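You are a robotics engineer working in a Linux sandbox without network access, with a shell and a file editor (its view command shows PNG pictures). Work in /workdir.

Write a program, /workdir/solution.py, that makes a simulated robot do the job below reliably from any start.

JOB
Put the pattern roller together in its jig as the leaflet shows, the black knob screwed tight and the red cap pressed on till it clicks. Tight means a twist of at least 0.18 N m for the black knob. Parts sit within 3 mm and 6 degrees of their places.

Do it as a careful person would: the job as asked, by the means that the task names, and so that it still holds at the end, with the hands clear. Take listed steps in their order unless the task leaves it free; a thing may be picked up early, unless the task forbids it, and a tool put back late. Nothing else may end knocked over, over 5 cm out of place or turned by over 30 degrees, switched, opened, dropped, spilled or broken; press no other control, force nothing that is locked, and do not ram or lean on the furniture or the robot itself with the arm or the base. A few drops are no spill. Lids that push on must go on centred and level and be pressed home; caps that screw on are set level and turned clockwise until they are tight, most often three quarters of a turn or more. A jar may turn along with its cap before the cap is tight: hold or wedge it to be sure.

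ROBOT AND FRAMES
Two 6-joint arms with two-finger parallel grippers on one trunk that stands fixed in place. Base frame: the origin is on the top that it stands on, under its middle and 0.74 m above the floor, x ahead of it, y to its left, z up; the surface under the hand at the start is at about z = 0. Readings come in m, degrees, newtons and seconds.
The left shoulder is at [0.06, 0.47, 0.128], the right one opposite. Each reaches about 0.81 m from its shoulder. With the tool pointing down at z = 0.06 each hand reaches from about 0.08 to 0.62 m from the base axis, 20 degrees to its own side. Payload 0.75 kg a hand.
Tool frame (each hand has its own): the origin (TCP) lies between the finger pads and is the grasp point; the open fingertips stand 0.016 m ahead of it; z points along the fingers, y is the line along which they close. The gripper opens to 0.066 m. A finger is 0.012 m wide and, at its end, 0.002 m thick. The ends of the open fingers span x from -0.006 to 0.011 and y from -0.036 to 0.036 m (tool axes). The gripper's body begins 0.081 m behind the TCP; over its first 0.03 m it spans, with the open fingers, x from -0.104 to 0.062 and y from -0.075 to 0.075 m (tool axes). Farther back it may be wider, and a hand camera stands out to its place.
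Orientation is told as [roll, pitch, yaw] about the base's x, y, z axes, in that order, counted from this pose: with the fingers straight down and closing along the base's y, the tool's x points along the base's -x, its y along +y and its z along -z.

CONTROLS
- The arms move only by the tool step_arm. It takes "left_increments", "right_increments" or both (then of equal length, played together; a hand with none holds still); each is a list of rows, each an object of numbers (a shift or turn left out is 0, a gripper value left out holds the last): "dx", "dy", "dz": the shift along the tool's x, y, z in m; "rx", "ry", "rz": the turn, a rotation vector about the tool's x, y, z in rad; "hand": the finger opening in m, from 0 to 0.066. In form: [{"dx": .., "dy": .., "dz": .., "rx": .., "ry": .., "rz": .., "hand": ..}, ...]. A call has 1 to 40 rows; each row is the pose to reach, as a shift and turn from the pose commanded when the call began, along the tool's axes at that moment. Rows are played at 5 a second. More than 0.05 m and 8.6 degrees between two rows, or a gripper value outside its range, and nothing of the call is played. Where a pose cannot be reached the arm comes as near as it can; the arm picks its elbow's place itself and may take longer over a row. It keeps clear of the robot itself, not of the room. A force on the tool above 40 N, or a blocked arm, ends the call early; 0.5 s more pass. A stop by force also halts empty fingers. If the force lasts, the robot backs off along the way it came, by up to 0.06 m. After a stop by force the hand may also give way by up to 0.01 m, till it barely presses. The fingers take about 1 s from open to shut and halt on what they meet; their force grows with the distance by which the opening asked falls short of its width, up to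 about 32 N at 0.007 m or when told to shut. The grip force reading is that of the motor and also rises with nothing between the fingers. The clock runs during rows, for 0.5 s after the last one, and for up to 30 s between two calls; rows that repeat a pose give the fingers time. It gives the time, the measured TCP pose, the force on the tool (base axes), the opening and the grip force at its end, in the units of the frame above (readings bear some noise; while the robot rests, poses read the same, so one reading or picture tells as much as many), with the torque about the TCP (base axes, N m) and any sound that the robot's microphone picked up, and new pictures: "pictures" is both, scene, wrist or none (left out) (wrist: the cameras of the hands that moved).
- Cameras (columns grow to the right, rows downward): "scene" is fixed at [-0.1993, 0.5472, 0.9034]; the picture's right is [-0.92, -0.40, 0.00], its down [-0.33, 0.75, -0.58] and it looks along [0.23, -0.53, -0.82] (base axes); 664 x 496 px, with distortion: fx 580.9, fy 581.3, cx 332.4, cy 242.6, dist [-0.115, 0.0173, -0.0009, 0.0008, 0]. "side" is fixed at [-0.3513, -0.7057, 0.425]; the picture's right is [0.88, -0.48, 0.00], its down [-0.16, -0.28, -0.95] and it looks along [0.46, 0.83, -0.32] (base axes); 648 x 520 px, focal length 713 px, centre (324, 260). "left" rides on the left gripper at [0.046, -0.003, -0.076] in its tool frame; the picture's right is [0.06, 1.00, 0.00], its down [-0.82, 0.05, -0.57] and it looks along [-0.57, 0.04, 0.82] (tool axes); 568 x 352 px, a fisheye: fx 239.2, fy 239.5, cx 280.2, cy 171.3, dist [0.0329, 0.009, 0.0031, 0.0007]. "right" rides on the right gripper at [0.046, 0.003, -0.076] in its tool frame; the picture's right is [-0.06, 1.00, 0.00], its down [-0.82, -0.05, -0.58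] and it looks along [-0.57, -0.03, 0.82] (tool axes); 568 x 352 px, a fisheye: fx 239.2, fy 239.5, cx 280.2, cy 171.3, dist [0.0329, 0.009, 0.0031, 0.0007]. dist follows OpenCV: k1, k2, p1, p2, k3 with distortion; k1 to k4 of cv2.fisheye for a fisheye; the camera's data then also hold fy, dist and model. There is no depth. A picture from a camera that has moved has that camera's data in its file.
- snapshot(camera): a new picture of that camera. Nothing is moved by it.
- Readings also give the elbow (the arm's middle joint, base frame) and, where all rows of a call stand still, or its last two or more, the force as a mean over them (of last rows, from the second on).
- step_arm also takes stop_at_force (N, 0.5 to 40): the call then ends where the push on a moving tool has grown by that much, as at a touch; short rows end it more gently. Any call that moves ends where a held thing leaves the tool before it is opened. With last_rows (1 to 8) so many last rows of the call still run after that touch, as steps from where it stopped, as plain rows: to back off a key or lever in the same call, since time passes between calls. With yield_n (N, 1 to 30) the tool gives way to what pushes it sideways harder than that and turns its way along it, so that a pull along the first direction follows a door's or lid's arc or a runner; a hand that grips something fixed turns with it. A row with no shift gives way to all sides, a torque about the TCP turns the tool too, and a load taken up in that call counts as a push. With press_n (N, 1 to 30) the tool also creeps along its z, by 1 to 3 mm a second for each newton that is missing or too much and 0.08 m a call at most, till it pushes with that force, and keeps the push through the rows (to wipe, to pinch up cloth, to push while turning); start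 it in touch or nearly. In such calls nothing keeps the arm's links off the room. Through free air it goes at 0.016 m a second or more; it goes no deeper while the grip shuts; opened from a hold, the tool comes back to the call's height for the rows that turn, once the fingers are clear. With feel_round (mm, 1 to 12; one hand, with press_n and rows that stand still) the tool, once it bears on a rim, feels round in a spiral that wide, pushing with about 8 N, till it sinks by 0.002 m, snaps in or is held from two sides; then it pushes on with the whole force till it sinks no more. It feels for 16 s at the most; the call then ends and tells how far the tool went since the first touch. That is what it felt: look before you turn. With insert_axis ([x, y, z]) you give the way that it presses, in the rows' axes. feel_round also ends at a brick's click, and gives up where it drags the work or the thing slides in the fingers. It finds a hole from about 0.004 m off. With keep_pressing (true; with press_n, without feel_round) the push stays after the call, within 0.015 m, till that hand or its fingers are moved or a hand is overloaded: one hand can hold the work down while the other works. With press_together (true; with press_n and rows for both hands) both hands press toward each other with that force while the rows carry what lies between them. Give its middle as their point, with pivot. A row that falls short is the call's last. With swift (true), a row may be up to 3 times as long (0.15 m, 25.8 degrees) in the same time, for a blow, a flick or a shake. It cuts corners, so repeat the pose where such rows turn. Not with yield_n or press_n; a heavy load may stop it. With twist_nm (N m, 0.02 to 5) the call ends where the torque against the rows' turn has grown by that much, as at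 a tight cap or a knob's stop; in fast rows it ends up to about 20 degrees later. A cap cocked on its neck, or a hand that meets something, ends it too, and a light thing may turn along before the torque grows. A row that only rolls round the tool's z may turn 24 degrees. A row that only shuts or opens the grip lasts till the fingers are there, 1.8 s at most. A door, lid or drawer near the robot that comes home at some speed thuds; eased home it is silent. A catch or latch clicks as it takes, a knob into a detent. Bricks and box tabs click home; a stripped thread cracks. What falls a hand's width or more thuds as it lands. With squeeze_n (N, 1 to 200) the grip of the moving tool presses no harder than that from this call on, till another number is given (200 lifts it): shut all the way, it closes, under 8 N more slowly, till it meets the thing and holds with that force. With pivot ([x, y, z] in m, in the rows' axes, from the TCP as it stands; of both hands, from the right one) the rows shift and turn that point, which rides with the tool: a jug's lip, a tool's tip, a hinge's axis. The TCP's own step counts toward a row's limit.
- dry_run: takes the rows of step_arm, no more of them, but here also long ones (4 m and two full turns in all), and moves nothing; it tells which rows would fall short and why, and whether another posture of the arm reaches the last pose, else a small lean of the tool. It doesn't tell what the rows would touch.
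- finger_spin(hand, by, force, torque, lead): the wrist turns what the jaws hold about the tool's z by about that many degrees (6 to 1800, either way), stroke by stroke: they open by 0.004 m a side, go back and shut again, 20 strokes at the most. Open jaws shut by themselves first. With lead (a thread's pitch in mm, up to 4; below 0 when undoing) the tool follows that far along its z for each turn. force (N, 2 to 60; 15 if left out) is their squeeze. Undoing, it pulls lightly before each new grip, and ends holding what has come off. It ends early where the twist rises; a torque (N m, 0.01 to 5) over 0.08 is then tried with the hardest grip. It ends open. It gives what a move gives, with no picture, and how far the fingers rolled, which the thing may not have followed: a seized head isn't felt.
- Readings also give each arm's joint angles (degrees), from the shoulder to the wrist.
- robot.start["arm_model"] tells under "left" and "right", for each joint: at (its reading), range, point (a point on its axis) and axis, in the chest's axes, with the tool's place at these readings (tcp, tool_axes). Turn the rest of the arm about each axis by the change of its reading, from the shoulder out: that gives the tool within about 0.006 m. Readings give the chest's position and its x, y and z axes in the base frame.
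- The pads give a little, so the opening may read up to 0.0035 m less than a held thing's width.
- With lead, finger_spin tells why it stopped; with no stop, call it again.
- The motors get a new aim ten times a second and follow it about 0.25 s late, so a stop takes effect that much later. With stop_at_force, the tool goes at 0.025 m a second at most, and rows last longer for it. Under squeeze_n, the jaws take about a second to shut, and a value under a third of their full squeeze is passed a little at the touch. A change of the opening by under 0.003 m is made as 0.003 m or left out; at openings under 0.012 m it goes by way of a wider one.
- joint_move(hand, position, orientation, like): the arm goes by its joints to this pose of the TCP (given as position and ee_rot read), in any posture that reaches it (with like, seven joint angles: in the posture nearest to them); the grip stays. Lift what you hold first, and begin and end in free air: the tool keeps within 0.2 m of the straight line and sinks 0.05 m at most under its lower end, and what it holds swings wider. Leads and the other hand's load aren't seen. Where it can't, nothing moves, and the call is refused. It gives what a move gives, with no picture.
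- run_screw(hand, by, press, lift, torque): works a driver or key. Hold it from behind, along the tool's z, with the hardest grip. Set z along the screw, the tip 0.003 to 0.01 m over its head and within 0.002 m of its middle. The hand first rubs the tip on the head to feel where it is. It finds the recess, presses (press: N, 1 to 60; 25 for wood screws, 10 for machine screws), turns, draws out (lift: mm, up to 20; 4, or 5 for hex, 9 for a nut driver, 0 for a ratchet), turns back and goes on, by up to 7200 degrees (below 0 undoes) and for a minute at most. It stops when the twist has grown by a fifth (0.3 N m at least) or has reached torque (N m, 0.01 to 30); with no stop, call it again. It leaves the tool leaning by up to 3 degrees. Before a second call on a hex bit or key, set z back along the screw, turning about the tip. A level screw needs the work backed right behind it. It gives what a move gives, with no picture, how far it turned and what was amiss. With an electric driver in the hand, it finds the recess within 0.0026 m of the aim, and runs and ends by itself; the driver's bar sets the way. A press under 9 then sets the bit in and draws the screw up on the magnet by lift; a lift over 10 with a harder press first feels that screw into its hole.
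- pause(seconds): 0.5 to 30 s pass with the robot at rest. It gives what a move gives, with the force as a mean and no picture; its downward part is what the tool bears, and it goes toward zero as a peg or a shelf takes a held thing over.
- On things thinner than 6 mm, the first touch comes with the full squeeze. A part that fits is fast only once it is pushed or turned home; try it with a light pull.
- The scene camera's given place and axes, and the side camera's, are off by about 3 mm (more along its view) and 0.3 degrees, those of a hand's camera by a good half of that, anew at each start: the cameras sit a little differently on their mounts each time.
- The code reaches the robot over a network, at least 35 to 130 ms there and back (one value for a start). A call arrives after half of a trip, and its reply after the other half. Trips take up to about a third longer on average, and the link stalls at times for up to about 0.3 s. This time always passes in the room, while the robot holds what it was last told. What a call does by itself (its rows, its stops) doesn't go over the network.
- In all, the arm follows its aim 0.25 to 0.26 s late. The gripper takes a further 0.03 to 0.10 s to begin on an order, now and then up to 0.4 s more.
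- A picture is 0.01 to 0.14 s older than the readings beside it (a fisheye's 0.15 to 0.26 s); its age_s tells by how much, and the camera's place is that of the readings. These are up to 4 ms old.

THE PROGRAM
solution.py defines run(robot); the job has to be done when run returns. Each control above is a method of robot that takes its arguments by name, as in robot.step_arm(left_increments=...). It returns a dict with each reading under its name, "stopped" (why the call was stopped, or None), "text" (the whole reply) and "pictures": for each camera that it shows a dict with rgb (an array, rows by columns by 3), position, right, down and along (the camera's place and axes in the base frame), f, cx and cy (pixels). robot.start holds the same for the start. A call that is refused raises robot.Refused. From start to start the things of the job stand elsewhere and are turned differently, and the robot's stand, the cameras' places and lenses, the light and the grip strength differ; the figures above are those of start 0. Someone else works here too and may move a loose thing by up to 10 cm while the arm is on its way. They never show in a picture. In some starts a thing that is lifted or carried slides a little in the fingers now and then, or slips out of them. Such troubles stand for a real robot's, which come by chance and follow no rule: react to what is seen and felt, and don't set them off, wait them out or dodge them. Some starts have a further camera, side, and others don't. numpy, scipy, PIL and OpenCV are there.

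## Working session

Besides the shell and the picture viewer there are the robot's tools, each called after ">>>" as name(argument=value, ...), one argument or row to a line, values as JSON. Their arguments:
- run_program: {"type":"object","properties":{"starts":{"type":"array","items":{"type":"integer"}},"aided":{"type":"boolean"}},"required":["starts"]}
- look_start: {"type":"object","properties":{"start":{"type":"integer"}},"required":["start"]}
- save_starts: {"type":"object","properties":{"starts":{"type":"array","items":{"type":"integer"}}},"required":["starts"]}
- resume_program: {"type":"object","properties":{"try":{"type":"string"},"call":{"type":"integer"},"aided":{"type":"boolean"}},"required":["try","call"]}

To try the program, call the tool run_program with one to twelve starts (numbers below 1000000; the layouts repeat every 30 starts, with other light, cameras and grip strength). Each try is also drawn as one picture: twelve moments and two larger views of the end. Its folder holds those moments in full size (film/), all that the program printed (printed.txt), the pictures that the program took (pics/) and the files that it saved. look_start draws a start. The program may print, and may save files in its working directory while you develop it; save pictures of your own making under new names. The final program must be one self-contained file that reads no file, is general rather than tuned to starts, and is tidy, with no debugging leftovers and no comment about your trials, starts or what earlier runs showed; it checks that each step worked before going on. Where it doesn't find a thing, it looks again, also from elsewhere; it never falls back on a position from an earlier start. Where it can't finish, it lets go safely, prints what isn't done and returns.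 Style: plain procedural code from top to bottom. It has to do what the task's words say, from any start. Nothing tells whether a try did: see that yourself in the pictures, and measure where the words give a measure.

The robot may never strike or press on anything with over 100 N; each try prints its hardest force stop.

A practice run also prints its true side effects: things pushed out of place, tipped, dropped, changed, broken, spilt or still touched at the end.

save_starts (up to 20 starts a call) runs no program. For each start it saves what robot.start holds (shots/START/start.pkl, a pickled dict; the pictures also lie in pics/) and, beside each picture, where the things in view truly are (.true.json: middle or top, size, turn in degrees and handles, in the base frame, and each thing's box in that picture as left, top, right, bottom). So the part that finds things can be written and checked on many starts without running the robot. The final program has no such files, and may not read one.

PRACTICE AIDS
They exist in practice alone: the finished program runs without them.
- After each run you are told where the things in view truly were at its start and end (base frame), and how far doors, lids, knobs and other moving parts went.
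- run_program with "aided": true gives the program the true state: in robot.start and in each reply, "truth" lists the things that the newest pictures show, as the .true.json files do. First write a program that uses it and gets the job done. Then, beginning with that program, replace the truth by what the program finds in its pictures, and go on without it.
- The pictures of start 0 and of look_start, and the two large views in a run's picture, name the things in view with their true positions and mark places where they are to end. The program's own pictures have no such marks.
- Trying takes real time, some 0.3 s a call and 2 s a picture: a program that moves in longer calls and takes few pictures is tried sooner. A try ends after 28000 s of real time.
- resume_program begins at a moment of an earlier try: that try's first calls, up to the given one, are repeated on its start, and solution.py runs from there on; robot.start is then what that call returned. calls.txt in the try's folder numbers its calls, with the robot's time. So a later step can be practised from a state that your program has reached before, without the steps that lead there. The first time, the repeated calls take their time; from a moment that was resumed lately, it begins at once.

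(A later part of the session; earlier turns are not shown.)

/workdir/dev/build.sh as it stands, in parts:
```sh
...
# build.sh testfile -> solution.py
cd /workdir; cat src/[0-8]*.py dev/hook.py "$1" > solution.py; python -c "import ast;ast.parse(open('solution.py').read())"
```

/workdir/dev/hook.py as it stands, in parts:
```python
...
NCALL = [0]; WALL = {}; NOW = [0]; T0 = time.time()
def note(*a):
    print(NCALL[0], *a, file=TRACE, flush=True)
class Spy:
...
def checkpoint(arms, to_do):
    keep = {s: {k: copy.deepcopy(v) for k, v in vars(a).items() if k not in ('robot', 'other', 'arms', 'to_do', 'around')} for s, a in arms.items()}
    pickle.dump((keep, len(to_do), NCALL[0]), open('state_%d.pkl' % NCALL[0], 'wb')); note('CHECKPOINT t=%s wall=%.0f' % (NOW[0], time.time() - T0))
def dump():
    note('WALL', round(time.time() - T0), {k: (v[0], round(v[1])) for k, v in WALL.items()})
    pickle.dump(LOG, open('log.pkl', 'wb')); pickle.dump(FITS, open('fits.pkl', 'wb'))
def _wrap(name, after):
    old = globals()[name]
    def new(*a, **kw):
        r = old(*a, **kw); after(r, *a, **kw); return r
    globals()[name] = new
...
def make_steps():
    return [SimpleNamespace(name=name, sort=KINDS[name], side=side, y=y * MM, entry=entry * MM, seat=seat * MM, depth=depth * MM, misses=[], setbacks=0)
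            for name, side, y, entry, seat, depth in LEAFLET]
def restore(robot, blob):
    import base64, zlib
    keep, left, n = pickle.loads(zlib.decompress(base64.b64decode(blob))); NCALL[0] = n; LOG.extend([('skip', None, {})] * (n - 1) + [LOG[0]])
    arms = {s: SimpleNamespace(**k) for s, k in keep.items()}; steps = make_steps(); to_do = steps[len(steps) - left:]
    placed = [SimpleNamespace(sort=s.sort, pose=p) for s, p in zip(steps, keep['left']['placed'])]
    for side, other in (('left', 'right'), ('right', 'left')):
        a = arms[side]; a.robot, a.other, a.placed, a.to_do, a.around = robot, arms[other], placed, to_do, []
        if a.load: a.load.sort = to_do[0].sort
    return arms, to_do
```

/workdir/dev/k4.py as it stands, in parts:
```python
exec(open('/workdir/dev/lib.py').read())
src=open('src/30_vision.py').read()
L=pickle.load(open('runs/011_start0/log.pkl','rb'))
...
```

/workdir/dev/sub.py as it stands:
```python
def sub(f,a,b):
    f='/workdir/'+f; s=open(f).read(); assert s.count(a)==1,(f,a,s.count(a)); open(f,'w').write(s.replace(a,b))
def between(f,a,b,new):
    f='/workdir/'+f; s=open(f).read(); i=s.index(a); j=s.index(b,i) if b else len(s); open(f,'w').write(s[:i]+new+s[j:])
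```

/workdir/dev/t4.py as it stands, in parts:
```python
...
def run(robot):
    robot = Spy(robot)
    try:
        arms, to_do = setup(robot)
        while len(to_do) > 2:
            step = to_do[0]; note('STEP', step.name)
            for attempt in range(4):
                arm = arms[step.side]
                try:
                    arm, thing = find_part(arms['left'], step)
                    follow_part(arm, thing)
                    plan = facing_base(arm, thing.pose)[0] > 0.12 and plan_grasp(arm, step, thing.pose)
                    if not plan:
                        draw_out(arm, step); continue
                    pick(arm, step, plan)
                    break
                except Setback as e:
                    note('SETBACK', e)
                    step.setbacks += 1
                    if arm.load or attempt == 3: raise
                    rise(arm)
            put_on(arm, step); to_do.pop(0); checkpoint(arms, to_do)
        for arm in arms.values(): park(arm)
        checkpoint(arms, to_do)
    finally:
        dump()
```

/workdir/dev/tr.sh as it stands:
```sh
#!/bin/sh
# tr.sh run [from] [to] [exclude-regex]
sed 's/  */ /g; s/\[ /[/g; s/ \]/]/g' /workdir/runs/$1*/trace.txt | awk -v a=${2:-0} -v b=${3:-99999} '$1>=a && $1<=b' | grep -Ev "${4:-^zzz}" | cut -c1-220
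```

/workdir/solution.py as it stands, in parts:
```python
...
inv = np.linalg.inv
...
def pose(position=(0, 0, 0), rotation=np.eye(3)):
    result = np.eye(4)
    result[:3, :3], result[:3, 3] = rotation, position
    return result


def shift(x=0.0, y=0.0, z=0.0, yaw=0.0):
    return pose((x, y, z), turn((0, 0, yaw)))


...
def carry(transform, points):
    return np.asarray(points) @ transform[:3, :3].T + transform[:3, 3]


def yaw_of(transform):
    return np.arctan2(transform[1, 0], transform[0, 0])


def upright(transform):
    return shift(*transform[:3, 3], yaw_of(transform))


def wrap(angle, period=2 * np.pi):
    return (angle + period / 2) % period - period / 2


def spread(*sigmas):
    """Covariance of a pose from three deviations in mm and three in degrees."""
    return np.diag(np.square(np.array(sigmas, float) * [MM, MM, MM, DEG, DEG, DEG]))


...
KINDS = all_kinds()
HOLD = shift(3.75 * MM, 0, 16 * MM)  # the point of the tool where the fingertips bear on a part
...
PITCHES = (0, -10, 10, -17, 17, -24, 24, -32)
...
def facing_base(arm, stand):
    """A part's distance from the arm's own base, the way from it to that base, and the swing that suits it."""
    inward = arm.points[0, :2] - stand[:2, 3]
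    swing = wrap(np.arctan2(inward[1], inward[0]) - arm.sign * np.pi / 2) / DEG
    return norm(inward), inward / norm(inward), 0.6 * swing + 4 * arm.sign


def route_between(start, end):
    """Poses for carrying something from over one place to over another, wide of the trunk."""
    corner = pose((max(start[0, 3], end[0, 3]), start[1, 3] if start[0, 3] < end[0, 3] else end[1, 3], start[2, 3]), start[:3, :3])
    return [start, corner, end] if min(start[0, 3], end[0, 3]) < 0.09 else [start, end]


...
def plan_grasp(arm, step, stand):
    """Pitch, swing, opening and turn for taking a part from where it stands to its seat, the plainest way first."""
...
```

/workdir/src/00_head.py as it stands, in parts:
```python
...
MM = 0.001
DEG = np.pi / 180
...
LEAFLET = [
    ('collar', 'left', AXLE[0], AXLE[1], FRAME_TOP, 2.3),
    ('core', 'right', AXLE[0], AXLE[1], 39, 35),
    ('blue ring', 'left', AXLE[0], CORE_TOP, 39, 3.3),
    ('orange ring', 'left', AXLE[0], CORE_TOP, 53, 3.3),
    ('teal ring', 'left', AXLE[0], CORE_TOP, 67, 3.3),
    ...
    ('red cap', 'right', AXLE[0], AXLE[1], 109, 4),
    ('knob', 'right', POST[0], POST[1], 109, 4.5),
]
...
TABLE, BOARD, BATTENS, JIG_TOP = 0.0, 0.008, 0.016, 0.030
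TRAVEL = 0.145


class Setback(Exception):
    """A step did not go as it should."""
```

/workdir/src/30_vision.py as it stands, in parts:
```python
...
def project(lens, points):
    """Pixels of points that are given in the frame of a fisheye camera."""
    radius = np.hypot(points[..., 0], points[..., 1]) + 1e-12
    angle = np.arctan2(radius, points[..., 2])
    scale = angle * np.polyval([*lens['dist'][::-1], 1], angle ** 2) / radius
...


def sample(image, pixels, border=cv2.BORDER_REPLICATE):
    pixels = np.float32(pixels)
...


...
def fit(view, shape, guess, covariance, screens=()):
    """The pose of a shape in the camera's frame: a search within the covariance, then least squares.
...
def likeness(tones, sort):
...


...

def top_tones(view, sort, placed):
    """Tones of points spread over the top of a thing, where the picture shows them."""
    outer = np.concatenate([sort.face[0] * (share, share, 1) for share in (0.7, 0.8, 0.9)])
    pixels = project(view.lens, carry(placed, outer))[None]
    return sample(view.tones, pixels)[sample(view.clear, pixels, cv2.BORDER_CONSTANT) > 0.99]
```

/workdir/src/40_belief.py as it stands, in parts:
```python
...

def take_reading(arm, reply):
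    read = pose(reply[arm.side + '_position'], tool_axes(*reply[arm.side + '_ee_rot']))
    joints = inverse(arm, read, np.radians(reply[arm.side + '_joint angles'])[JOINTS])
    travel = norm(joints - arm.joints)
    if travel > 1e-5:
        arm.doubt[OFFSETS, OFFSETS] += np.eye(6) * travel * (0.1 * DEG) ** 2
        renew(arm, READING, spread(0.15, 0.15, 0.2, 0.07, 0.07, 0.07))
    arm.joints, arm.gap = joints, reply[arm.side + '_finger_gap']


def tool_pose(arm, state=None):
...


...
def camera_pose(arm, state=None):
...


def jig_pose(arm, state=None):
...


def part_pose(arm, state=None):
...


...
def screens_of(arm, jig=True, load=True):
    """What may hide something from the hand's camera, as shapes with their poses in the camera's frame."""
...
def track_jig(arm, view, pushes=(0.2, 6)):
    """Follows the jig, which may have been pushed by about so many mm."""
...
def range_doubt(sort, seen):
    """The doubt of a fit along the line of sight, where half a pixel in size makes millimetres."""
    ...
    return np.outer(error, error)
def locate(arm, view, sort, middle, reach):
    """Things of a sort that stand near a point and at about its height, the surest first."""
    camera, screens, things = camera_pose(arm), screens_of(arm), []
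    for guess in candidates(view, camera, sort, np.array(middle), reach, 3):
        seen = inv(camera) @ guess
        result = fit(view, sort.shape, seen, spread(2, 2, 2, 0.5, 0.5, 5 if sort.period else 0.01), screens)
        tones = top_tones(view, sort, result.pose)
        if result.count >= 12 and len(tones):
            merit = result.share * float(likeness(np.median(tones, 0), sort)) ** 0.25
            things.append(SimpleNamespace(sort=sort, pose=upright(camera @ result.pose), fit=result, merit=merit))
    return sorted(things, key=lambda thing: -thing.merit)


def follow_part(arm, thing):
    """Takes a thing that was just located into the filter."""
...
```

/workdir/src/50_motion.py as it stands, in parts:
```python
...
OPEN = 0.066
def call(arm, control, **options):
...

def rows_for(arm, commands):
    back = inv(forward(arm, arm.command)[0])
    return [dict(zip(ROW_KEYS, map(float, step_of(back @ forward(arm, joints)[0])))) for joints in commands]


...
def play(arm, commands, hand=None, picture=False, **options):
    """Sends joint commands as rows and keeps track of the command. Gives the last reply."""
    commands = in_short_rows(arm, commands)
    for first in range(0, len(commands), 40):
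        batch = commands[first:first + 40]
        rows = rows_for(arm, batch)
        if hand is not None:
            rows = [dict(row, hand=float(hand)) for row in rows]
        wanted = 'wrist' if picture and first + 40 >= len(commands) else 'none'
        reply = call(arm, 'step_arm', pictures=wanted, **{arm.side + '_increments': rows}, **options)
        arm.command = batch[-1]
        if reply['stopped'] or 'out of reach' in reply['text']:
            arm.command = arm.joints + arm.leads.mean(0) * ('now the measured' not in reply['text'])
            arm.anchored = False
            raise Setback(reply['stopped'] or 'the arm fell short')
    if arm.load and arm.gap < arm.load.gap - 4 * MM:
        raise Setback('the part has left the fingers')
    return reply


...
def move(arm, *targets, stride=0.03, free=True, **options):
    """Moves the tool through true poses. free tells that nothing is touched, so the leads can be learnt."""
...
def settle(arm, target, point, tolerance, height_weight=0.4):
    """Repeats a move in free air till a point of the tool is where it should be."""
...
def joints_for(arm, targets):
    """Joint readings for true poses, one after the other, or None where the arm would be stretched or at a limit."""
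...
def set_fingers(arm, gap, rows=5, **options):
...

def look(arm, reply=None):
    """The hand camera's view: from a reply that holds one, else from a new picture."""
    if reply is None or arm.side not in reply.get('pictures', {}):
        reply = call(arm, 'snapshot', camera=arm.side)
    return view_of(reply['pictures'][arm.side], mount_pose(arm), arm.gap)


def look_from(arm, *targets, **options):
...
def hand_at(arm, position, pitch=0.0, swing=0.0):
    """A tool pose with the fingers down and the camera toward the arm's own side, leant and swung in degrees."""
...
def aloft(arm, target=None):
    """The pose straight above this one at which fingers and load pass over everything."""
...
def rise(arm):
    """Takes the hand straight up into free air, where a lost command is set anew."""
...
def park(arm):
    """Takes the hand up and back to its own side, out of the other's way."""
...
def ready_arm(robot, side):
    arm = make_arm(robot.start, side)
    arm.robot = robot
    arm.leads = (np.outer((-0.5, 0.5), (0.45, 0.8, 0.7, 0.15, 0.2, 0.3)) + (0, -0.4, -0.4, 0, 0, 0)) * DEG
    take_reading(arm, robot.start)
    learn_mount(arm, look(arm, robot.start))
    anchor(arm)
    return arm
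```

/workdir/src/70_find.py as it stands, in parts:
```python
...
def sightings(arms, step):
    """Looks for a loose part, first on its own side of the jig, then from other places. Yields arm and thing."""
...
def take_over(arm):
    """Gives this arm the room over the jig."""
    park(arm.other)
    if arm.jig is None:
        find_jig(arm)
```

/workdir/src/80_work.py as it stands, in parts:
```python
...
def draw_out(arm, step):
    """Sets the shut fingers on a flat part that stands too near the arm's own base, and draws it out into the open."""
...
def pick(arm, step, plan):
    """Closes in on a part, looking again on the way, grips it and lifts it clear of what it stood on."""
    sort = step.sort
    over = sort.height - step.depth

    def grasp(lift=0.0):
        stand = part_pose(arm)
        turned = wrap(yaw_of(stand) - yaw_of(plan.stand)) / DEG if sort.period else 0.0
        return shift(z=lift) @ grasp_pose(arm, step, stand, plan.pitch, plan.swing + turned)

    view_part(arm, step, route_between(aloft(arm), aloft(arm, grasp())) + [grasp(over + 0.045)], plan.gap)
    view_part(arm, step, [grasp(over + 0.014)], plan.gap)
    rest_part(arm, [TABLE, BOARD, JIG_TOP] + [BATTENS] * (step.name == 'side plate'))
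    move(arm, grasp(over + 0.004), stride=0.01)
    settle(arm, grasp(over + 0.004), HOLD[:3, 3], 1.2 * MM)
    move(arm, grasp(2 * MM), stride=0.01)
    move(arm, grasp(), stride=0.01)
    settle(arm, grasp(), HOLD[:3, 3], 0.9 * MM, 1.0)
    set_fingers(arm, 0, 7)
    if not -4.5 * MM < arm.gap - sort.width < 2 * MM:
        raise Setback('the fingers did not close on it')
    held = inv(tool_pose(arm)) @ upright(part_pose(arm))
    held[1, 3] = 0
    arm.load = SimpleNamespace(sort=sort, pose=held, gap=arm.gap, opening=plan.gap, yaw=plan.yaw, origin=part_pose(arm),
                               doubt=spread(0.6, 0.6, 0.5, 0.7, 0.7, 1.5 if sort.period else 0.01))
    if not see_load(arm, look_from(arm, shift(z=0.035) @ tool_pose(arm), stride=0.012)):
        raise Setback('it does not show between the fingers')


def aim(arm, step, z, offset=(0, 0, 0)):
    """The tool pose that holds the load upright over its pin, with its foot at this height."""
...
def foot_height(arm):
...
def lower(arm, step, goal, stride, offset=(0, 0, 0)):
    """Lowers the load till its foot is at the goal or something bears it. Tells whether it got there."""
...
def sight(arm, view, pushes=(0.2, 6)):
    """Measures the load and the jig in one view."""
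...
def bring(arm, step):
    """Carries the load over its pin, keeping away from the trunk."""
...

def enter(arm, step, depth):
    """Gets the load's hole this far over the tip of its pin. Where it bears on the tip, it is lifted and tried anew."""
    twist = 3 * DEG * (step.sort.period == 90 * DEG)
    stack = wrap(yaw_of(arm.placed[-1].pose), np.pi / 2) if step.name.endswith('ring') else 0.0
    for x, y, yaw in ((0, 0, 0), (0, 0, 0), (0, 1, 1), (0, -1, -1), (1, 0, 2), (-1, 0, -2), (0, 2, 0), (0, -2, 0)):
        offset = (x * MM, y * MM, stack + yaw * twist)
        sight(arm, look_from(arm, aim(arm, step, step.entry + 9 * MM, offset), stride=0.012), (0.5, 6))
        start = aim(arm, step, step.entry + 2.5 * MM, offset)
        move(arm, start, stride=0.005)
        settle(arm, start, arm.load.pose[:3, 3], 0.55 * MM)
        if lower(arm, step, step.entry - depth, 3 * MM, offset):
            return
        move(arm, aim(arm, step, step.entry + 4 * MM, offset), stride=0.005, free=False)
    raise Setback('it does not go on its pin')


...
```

```bash
cd /workdir && sh dev/tr.sh 021 0 999 'mv r F|mv l F' | cut -c1-230; grep -A12 "right_torque" runs/021*/trace.txt | tail -12
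```

```text
384 [[-175. 175.]
387 TURN 0 707.9 None [-0.02, -0.05, 0.11] [-0.2, 2.7, 0.8] 0.0308 [125.5 -32.6 131.6] 131.8409407975425
391 TURN 1 716.5 None [0.19, 0.02, 0.07] [-0.6, -1.7, 0.4] 0.0294 [125.3 -32.9 130.8] 131.99741543810475
395 TURN 2 725.4 None [0.16, 0.0, 0.06] [-0.9, 0.0, -0.4] 0.0308 [125.7 -33.1 129.6] 131.5833236970705
399 TURN 3 733.8 None [0.13, 0.05, 0.09] [-0.3, -0.4, 0.4] 0.0299 [125.8 -33.6 129.6] 131.76407404054595
403 TURN 4 742.2 None [0.09, 0.0, 0.1] [-0.5, 3.7, -0.2] 0.0301 [125.7 -33.2 129.1] 131.66496244578497
407 TURN 5 751.1 None [0.14, 0.07, 0.09] [-0.3, 0.0, -0.5] 0.0304 [125.4 -33.5 129.] 131.9028167682407
411 TURN 6 760.0 None [0.04, 0.03, 0.13] [-0.6, -0.3, 0.3] 0.0297 [125.7 -34.1 129.] 131.7381351130018
415 TURN 7 769.0 None [0.09, -0.04, 0.12] [-0.4, 0.7, -0.1] 0.0308 [126.1 -34.5 129.] 131.6923593058793
419 TURN 8 777.8 None [0.04, -0.07, 0.11] [0.2, 2.0, 0.1] 0.0294 [126.3 -34.6 128.5] 131.65396351275305
423 TURN 9 786.3 None [0.21, 0.06, 0.04] [-0.4, -2.8, 0.1] 0.0306 [126. -34.3 128.7] 131.84171875574654
427 TURN 10 796.0 None [0.03, 0.12, 0.13] [-0.5, 0.1, -0.4] 0.0299 [125.6 -33.8 128.8] 131.74417537515467
431 TURN 11 804.7 None [0.03, 0.14, 0.12] [0.1, 3.8, 0.0] 0.0299 [125.6 -33.7 128.7] 131.8432642090057
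435 TURN 12 813.7 None [0.17, -0.08, 0.07] [-0.4, -0.6, 0.3] 0.0306 [125.9 -34.6 128.8] 131.6121357769047
439 TEXT step_arm stopped in row 12 (right hand): the torque grew by the amount asked; the commanded pose is now the measured one ['stopped in row 12 (right hand): the torque grew by the amount asked; the commanded pose 
439 TURN 13 822.9 stopped in row 12 (right hand): the torque grew by the amount asked; the commanded pose is now the measured one [0.06, 0.07, -0.27] [0.1, 0.7, 0.3] 0.0294 [126. -34.6 128.6] 81.46202661486268
439 0]
440 MORE 0 [0.21, -0.02, 0.16] [0.5, -1.3, 0.5] 81.7 None [('knob', [0.125, -0.03, 0.118], 70.0, 0), ('rame', [0.125, 0.028, 0.072], -90.0, 0), (' jig', [0.126, 0.028, 0.015], -90.0, 0)]
441 MORE 1 [0.14, -0.03, 0.24] [0.4, 0.7, -1.3] 83.8 None 
442 MORE 2 [0.08, -0.04, 0.27] [0.8, 0.7, -0.6] 85.7 None 
443 MORE 3 [0.11, -0.01, 0.31] [1.9, 0.7, -0.6] 87.7 None [('knob', [0.125, -0.03, 0.118], 64.0, 0), ('rame', [0.125, 0.028, 0.072], -90.0, 0), (' jig', [0.126, 0.028, 0.015], -90.0, 0)]
444 MORE 4 [0.16, -0.07, 0.33] [0.5, 0.3, -1.3] 89.8 None 
445 MORE 5 [0.07, -0.01, 0.3] [1.1, 2.0, 1.0] 91.5 None 
446 MORE 6 [0.11, -0.05, 0.37] [0.3, 2.4, 0.9] 93.5 None [('knob', [0.125, -0.03, 0.118], 58.0, 0), ('rame', [0.125, 0.028, 0.072], -90.0, 0), (' jig', [0.126, 0.028, 0.015], -90.0, 0)]
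447 MORE 7 [0.06, 0.0, 0.33] [1.0, 3.6, 0.7] 95.6 None 
448 MORE 8 [0.13, -0.03, 0.38] [1.3, 3.8, 2.5] 99.5 None 
449 MORE 9 [0.22, 0.01, 0.39] [0.4, -0.9, -0.4] 103.4 None [('knob', [0.125, -0.03, 0.118], 50.0, 0), ('rame', [0.126, 0.028, 0.072], -90.0, 0), (' jig', [0.126, 0.028, 0.015], -90.0, 0)]
450 MORE 10 [0.19, 0.01, 0.47] [-0.4, -1.6, -0.4] 107.6 None 
451 MORE 11 [0.01, -0.01, 0.46] [0.3, 0.5, -1.0] 111.3 None 
452 MORE 12 [0.18, 0.03, 0.52] [-0.3, -2.2, -0.7] 115.5 None [('knob', [0.125, -0.03, 0.118], 41.0, 0), ('rame', [0.126, 0.028, 0.072], -90.0, 0), (' jig', [0.126, 0.028, 0.015], -90.0, 0)]
453 MORE 13 [0.17, 0.04, 0.5] [0.9, -1.7, -0.6] 119.4 None 
454 MORE 14 [0.15, -0.1, 0.56] [-0.4, -3.8, -0.5] 123.3 None 
455 MORE 15 [0.11, 0.02, 0.5] [-0.4, -1.0, -0.1] 127.5 None [('knob', [0.125, -0.031, 0.118], 36.0, 0), ('rame', [0.126, 0.027, 0.072], -91.0, 0), (' jig', [0.126, 0.027, 0.015], -91.0, 0)]
455 WALL 559 {'step_arm': (65, 464), 'step_armP': (6, 35)}
right_finger_gap: 0.0294
right_finger_force: 32.5
right_joint angles: [78.8, 17.8, 0.0, 84.6, 6.4, 79.1, 81.4]
right_elbow: [0.089, -0.3249, 0.3959]
right joints allow a turn about the tool's z of: [90.0, -250.0]
chest position: [0.0, -0.0002, 0.128]
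chest axes: [[1.0, 0.0, 0.0], [0.0, 1.0, 0.0], [0.0, 0.0, 1.0]]
stopped in row 12 (right hand): the torque grew by the amount asked; the commanded pose is now the measured one
440 MORE 0 [0.21, -0.02, 0.16] [0.5, -1.3, 0.5] 81.7 None [('knob', [0.125, -0.03, 0.118], 70.0, 0), ('rame', [0.125, 0.028, 0.072], -90.0, 0), (' jig', [0.126, 0.028, 0.015], -90.0, 0)]
441 MORE 1 [0.14, -0.03, 0.24] [0.4, 0.7, -1.3] 83.8 None 
442 MORE 2 [0.08, -0.04, 0.27] [0.8, 0.7, -0.6] 85.7 None 
443 MORE 3 [0.11, -0.01, 0.31] [1.9, 0.7, -0.6] 87.7 None [('knob', [0.125, -0.03, 0.118], 64.0, 0), ('rame', [0.125, 0.028, 0.072], -90.0, 0), (' jig', [0.126, 0.028, 0.015], -90.0, 0)]
```

```bash
cd /workdir; cat > /tmp/e1.py <<'E'
exec(open('/workdir/dev/sub.py').read())
sub('src/50_motion.py','''        take_reading(arm, reply)
    return reply
''','''        take_reading(arm, reply)
    arm.heard += reply.get('heard') or ''
    return reply
''')
sub('src/50_motion.py',"    arm.robot = robot\n","    arm.robot, arm.heard = robot, ''\n")
sub('src/50_motion.py','''    if arm.load and arm.gap < arm.load.gap - 4 * MM:
        raise''','''    if arm.load and not holds(arm):
        raise''')
sub('src/50_motion.py','''def rows_for(''','''def holds(arm):
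    return arm.load is not None and arm.gap > arm.load.gap - 4 * MM


def rows_for(''')
between('src/80_work.py','def enter(',None,'''def enter(arm, step):
    """Gets the load's hole over the tip of its pin. Where it bears on the tip, it is lifted and tried anew."""
    twist = 3 * DEG * (step.sort.period == 90 * DEG)
    stack = wrap(yaw_of(arm.placed[-1].pose), np.pi / 2) if step.name.endswith('ring') else 0.0
    for x, y, yaw in ((0, 0, 0), (0, 0, 0), (0, 1, 1), (0, -1, -1), (1, 0, 2), (-1, 0, -2), (0, 2, 0), (0, -2, 0)):
        offset = (x * MM, y * MM, stack + yaw * twist)
        sight(arm, look_from(arm, aim(arm, step, step.entry + 9 * MM, offset), stride=0.012), (0.5, 6))
        start = aim(arm, step, step.entry + 2.5 * MM, offset)
        move(arm, start, stride=0.005)
        settle(arm, start, arm.load.pose[:3, 3], 0.55 * MM)
        lower(arm, step, step.entry - 7 * MM, 3 * MM, offset)
        if foot_height(arm) < step.entry - (-0.5 if step.name == 'knob' else 5) * MM:
            return
        move(arm, aim(arm, step, step.entry + 4 * MM, offset), stride=0.005, free=False)
    raise Setback('it does not go on its pin')


def push_down(arm, step):
    """Slides the load down its pin to its seat."""
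    for offset in ((0, 0, 0), (0.7 * MM, 0, 0), (-0.7 * MM, 0, 0)):
        if lower(arm, step, step.seat, 8 * MM, offset):
            return
        sight(arm, look_from(arm, aim(arm, step, foot_height(arm) - 1 * MM), free=False))
        if foot_height(arm) < step.seat + 3.5 * MM:
            return
    raise Setback('it sticks above its seat')


def let_go(arm):
    """Opens the fingers a little and rises straight up."""
    opening, arm.load = arm.load.opening, None
    set_fingers(arm, opening, 4)
    return look_from(arm, shift(z=0.012) @ aloft(arm), stride=0.015)


def put_on(arm, step):
    """Takes the load to its pin and down to its seat. Gives the view from above when it has been let go."""
    bring(arm, step)
    enter(arm, step)
    if step.name == 'knob':
        roll(arm, 90 * DEG, 10 * DEG, twist_nm=0.15)
    else:
        push_down(arm, step)
    return let_go(arm)


def put_back(arm):
    """Takes the load back to where it stood, and lets go of it there."""
    tool = arm.load.origin @ inv(arm.load.pose)
    move(arm, *route_between(aloft(arm), aloft(arm, tool)), shift(z=0.02) @ tool)
    settle(arm, shift(z=0.02) @ tool, arm.load.pose[:3, 3], 0.8 * MM)
    move(arm, shift(z=-1 * MM) @ tool, stride=0.005, free=False)
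    let_go(arm)


def see_placed(arm, step, view):
    """The part's pose in the jig's frame if the view shows it on its seat, else None."""
    track_jig(arm, view, (1.5, 6))
    seen = inv(camera_pose(arm)) @ jig_pose(arm)
    doubt = spread(0.5, 0.5, 2.5, 0.7, 0.7, 4 if step.sort.period == 90 * DEG else 0.3)
    result = fit(view, step.sort.shape, seen @ shift(0, step.y, step.seat), doubt, screens_of(arm))
    where = inv(seen) @ result.pose
    leeway = 2.5 * MM + 2 * np.sqrt(range_doubt(step.sort, result.pose)[2, 2])
    return where if merit_of(view, step.sort, result) > 0.45 and abs(where[2, 3] - step.seat) < leeway else None


def over_pin(arm, step, height, pitch, point=HOLD[:3, 3]):
    """The tool pose that has a point of the tool at this height over the step's pin."""
    tool = hand_at(arm, (0, 0, 0), pitch)
    tool[:3, 3] = carry(jig_pose(arm), (0, step.y, height)) - carry(tool, point)
    return tool


def pitch_for_pin(arm, step):
    for pitch in PITCHES:
        if joints_for(arm, [over_pin(arm, step, height, pitch) for height in (TRAVEL + 0.02, step.seat)]):
            return pitch
    raise Setback('its pin is out of reach')


def check_placed(arm, step, view=None):
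    """The part's pose in the jig's frame if it is on its seat, else None. Looks from more than one side."""
    where = see_placed(arm, step, view) if view else None
    for x, y in ((0, 0), (0.03, 0.02), (-0.01, 0.04)):
        if where is None:
            spot = shift(x, y * arm.sign) @ over_pin(arm, step, TRAVEL + 0.015, pitch_for_pin(arm, step))
            where = see_placed(arm, step, look_from(arm, *route_between(aloft(arm), spot), hand=OPEN))
    return where
''')
sub('src/40_belief.py','''        tones = top_tones(view, sort, result.pose)
        if result.count >= 12 and len(tones):
            merit = result.share * float(likeness(np.median(tones, 0), sort)) ** 0.25
            things.append(SimpleNamespace(sort=sort, pose=upright(camera @ result.pose), fit=result, merit=merit))
''','''        things.append(SimpleNamespace(sort=sort, pose=upright(camera @ result.pose), fit=result, merit=merit_of(view, sort, result)))
''')
between('src/30_vision.py','def top_tones(',None,'''def merit_of(view, sort, result):
    """How well a fit's edges and the colour of its top agree with a sort of thing, from 0 to 1."""
    outer = np.concatenate([sort.face[0] * (share, share, 1) for share in (0.7, 0.8, 0.9)])
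    pixels = project(view.lens, carry(result.pose, outer))[None]
    tones = sample(view.tones, pixels)[sample(view.clear, pixels, cv2.BORDER_CONSTANT) > 0.99]
    if result.count < 12 or not len(tones):
        return 0.0
    return result.share * float(likeness(np.median(tones, 0), sort)) ** 0.25


''')
sub('src/00_head.py',"POST[1], 109, 4.5)","POST[1], 115, 4.5)")
sub('src/50_motion.py','''def look(arm''','''def roll(arm, angle, stride, hand=None, **options):
    """Turns the last joint alone, clockwise as seen from above, after setting the fingers if that is asked."""
    count = int(abs(angle) / stride) + 1
    rows = [{'rz': float(angle * row / count)} for row in range(1, count + 1)]
    rows = [{'hand': float(hand)}] * (hand is not None) + rows + rows[-1:] * (count == 1) * 2
    reply = call(arm, 'step_arm', **{arm.side + '_increments': rows}, **options)
    arm.command = arm.joints if reply['stopped'] else arm.command + (0, 0, 0, 0, 0, angle)
    arm.anchored = arm.anchored and not reply['stopped']
    if reply['stopped'] and 'torque grew' not in reply['stopped']:
        raise Setback(reply['stopped'])
    return reply


def look(arm''')
sub('src/50_motion.py',"rows = [{'hand': float(hand)}] * (hand is not None) + rows + rows[-1:] * (count == 1) * 2","rows = ([] if hand is None else [{'hand': float(hand)}]) + rows")
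E
python /tmp/e1.py
cat > src/85_fasten.py <<'E'
# ---------------------------------------------------------------- fastening the cap and the knob

def straddle(arm, step, height, pitch, point):
    """Lowers the open fingers round the part that sits on its pin."""
    opening = step.sort.width + 12 * MM
    above, down = (over_pin(arm, step, z, pitch, point) for z in (TRAVEL + 0.005, height))
    move(arm, *route_between(aloft(arm), above), hand=opening)
    move(arm, shift(z=3 * MM) @ down, down, stride=0.01)
    settle(arm, down, point, 0.7 * MM, 1.0)
    return opening


def take_hold(arm, step):
    set_fingers(arm, 0, 1)
    if not -4.5 * MM < arm.gap - step.sort.width < 2.5 * MM:
        raise Setback('the fingers did not close on it')


def press_cap(arm, step):
    """Grips the cap on the axle and bears down on it, harder and harder, till it clicks."""
    pitch, height = pitch_for_pin(arm, step), step.seat + 6.5 * MM
    opening = straddle(arm, step, height, pitch, HOLD[:3, 3])
    take_hold(arm, step)
    for beyond in np.arange(4, 26, 3) * MM:
        clicked = any(sound in arm.heard for sound in ('snap', 'click'))
        move(arm, over_pin(arm, step, height - beyond, pitch), stride=0.002, free=False)
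        if clicked:
            break
    move(arm, over_pin(arm, step, height, pitch), stride=0.005, free=False)
    set_fingers(arm, opening, 4)
    rise(arm)
    if not any(sound in arm.heard for sound in ('snap', 'click')):
        raise Setback('it did not click')


def tighten_knob(arm, step):
    """Turns the knob clockwise stroke by stroke, and at last in small steps, till the twist shows it tight."""
    opening = straddle(arm, step, step.seat + 2.5 * MM, 0, (0, 0, HOLD[2, 3]))
    first = arm.joints[5] - 20 * DEG
    last = min(first + 160 * DEG, arm.limits[5, 1] - 15 * DEG)
    idle = roll(arm, 20 * DEG, 10 * DEG)[arm.side + '_torque'][2]
    idle, twists = [max(idle, 0.05)], []
    for _ in range(24):
        roll(arm, first - arm.joints[5], 23 * DEG, hand=opening)
        take_hold(arm, step)
        reply = roll(arm, last - arm.joints[5], 12 * DEG, twist_nm=0.15)
        twist = reply[arm.side + '_torque'][2] - np.median(idle)
        if not reply['stopped'] and twist < 0.1:
            idle.append(twist + np.median(idle))
            continue
        while arm.joints[5] < last + 8 * DEG and min(twists[-2:], default=0) < TIGHT:
            twists.append(roll(arm, 4 * DEG, 2 * DEG)[arm.side + '_torque'][2] - np.median(idle))
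        if min(twists[-2:], default=0) >= TIGHT:
            break
    roll(arm, -1 * DEG, 1 * DEG)
    set_fingers(arm, opening, 4)
    rise(arm)
    move(arm, over_pin(arm, step, TRAVEL + 0.015, 0))
    if min(twists[-2:], default=0) < TIGHT:
        raise Setback('it does not get tight')


E
cat > src/90_run.py <<'E'
# ---------------------------------------------------------------- the job

def fetch(arms, step):
    """Finds the step's part and takes it up. Gives the arm that holds it."""
    for _ in range(4):
        for arm, thing in sightings(arms, step):
            follow_part(arm, thing)
            distance = facing_base(arm, thing.pose)[0]
            plan = plan_grasp(arm, step, thing.pose) if distance > 0.12 else None
            if plan:
                pick(arm, step, plan)
                return arm
            if distance < 0.145 and step.sort.height < step.sort.width:
                draw_out(arm, step)
                break
        else:
            raise Setback('it is nowhere to be had')
    raise Setback('it cannot be drawn out')


def recover(arm):
    """Gets a hand into free air after a setback: with its load the first time, else empty."""
    if not holds(arm):
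        arm.load = None
        set_fingers(arm, min(OPEN, arm.gap + 10 * MM), 4)
    rise(arm)
    if arm.load:
        arm.load.setbacks += 1
        if arm.load.setbacks > 1:
            put_back(arm)


def seat(arms, step):
    """One try at getting the step's part on its seat. Gives the arm that saw it there, and the part's pose."""
    arm = next((arm for arm in arms.values() if arm.load), None)
    if arm is None and step.carrier:
        take_over(step.carrier)
        where = check_placed(step.carrier, step)
        if where is not None:
            return step.carrier, where
        step.carrier = None
    arm = step.carrier = arm or fetch(arms, step)
    arm.heard = ''
    where = check_placed(arm, step, put_on(arm, step))
    if where is None:
        raise Setback('it does not show on its seat')
    return arm, where


def do_step(arms, step):
    """Tries a step of the leaflet till it has worked. Tells whether it did."""
    for step.setbacks in range(10):
        try:
            if step.setbacks:
                for arm in sorted(arms.values(), key=lambda arm: tool_pose(arm)[2, 3]):
                    if arm.busy:
                        recover(arm)
            arm, where = seat(arms, step)
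            if step.name == 'red cap':
                press_cap(arm, step)
            if step.name == 'knob':
                tighten_knob(arm, step)
            arm.placed.append(SimpleNamespace(sort=step.sort, pose=shift(0, step.y, step.seat, yaw_of(where))))
            return True
        except Setback as setback:
            print(f'{step.name}: {setback}')
    return False


def clear_hands(arms):
    """Sets down whatever is still held, and takes both hands away from the work."""
    for arm in sorted(arms.values(), key=lambda arm: not arm.busy):
        for _ in range(3):
            try:
                if arm.busy:
                    recover(arm)
                if arm.load:
                    put_back(arm)
                park(arm)
                break
            except Setback as setback:
                print(f'{arm.side} hand: {setback}')


def run(robot):
    arms = {side: ready_arm(robot, side) for side in ('left', 'right')}
    to_do = [SimpleNamespace(name=name, sort=KINDS[name], side=side, y=y * MM, entry=entry * MM, seat=seat * MM,
                             depth=depth * MM, misses=[], setbacks=0, carrier=None)
             for name, side, y, entry, seat, depth in LEAFLET]
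    placed = []
    for arm, other in zip(arms.values(), reversed(arms.values())):
        arm.other, arm.placed, arm.to_do = other, placed, to_do
    while to_do and do_step(arms, to_do[0]):
        to_do.pop(0)
    clear_hands(arms)
    print('Not done: ' + ', '.join(step.name for step in to_do) if to_do else 'The roller is put together.')
E
cat > /tmp/e2.py <<'E'
exec(open('/workdir/dev/sub.py').read())
sub('src/00_head.py',"TRAVEL = 0.145\n","TRAVEL = 0.145\n\nTIGHT = 0.24  # N m: the twist that the knob gets, well over the 0.18 that is asked\n")
sub('src/70_find.py',"    park(arm.other)\n","    park(arm.other)\n    arm.busy, arm.other.busy = True, False\n")
sub('src/50_motion.py',"arm.robot, arm.heard = robot, ''","arm.robot, arm.heard, arm.busy = robot, '', False")
sub('src/80_work.py',"origin=part_pose(arm),\n","origin=part_pose(arm), setbacks=0,\n")
sub('src/90_run.py','''            if step.setbacks:
                for arm in sorted(arms.values(), key=lambda arm: tool_pose(arm)[2, 3]):
                    if arm.busy:
                        recover(arm)
''','''            for arm in arms.values():
                if step.setbacks and arm.busy:
                    recover(arm)
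''')
sub('dev/hook.py',"misses=[], setbacks=0)","misses=[], setbacks=0, carrier=None)")
sub('dev/hook.py',"if k not in ('robot', 'other', 'arms', 'to_do', 'around')","if k not in ('robot', 'other', 'arms', 'to_do', 'around')")
sub('dev/hook.py',"        if a.load: a.load.sort = to_do[0].sort\n","        if a.load: a.load.sort = to_do[0].sort\n        a.heard = ''; a.busy = getattr(a, 'busy', side == 'right')\n")
E
python /tmp/e2.py
cat > dev/main.py <<'E'
# dev main: the real run with logging, checkpoints and resuming
STATE = None
_run, _do_step, _print = run, do_step, print
def print(*a, **k):
    if 'file' in k: return _print(*a, **k)
    note('PRINT', *a); _print(NCALL[0], *a)
def do_step(arms, step):
    note('STEP', step.name); ok = _do_step(arms, step)
    if ok: checkpoint(arms, arms['left'].to_do[1:])
    return ok
_wrap('roll', lambda r, arm, a, *x, **k: a > 0 and note('roll %.0f' % (a / DEG), bool(r['stopped']), r[arm.side + '_torque'][2], arm.gap, tool_pose(arm)[:3, 3] * 1000))
def run(robot):
    robot = Spy(robot)
    try:
        if not STATE: return _run(robot)
        arms, to_do = restore(robot, STATE)
        while to_do and do_step(arms, to_do[0]): to_do.pop(0)
        clear_hands(arms); print('left', [s.name for s in to_do])
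    finally:
        dump()
E
sed -i 's#src/\[0-8\]\*.py#src/[0-9]*.py#' dev/build.sh; sh dev/resume.sh dev/main.py 019 316; python -m pyflakes solution.py 2>&1 | head
```

```text
python3.13: No module named pyflakes
```

>>> resume_program(
  try="019_start0",
  call=316,
)

```text
start 0: the program ran to its end; ended at 830 s after 116 calls; force stops 0; side effects: none; picture: runs/022_start0/film.png
truly, at the start (base frame, m): blue wave ring middle [0.139, 0.207, 0.015], turned -95.0 degrees; orange diamond ring middle [0.051, 0.3, 0.015], turned -83.0 degrees; teal bubble ring middle [0.146, 0.292, 0.015], turned -71.0 degrees; red zigzag ring middle [0.044, 0.215, 0.015], turned -59.0 degrees; brass collar middle [0.079, 0.359, 0.012], turned 85.0 degrees; brass collar middle [0.129, 0.355, 0.012], turned 85.0 degrees; square core middle [0.145, -0.128, 0.036], turned -92.0 degrees; ink roller middle [0.143, -0.193, 0.044], turned -92.0 degrees; wooden grip middle [0.141, -0.258, 0.044], turned -92.0 degrees; side plate middle [0.019, -0.189, 0.019], turned -92.0 degrees; black knob middle [0.082, -0.231, 0.017], turned 88.0 degrees; red axle cap middle [0.084, -0.151, 0.016], turned 88.0 degrees; pattern roller leaflet middle [0.406, 0.001, 0.133], turned -92.0 degrees; roller frame middle [0.125, 0.03, 0.072], turned -90.0 degrees; roller jig middle [0.125, 0.03, 0.015], turned -90.0 degrees; teal t-shirt middle [0.509, 0.553, 0.03], its own corners (two of the hem, then the upper outer ends) [[0.543, 0.542, 0.002], [0.534, 0.484, 0.002], [0.553, 0.521, 0.023], [0.474, 0.553, 0.002]], the middle of its top edge [0.476, 0.49, 0.003], 21% lying open
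truly, at the end (base frame, m): blue wave ring middle [0.126, 0.087, 0.045], turned -91.0 degrees; orange diamond ring middle [0.126, 0.086, 0.059], turned -91.0 degrees; teal bubble ring middle [0.126, 0.086, 0.073], turned -91.0 degrees; red zigzag ring middle [0.126, 0.086, 0.087], turned -91.0 degrees; brass collar middle [0.126, 0.086, 0.098], turned 75.0 degrees; ink roller middle [0.126, 0.046, 0.067], turned -91.0 degrees; wooden grip middle [0.125, -0.029, 0.067], turned -91.0 degrees; side plate middle [0.126, 0.03, 0.106], turned -90.0 degrees; black knob middle [0.125, -0.029, 0.118], turned 58.0 degrees; red axle cap middle [0.126, 0.086, 0.117], turned 88.0 degrees; large blue pan middle [0.197, -0.432, 0.008], turned -88.0 degrees; ring board middle [0.094, 0.274, 0.004], turned -95.0 degrees; large pink pan middle [0.27, -0.432, 0.008], turned -84.0 degrees; large red pan middle [0.197, -0.492, 0.008], turned -94.0 degrees; roller parts board middle [0.082, -0.192, 0.011], turned -92.0 degrees; large black pan middle [0.27, -0.492, 0.008], turned -87.0 degrees
432 left []
```

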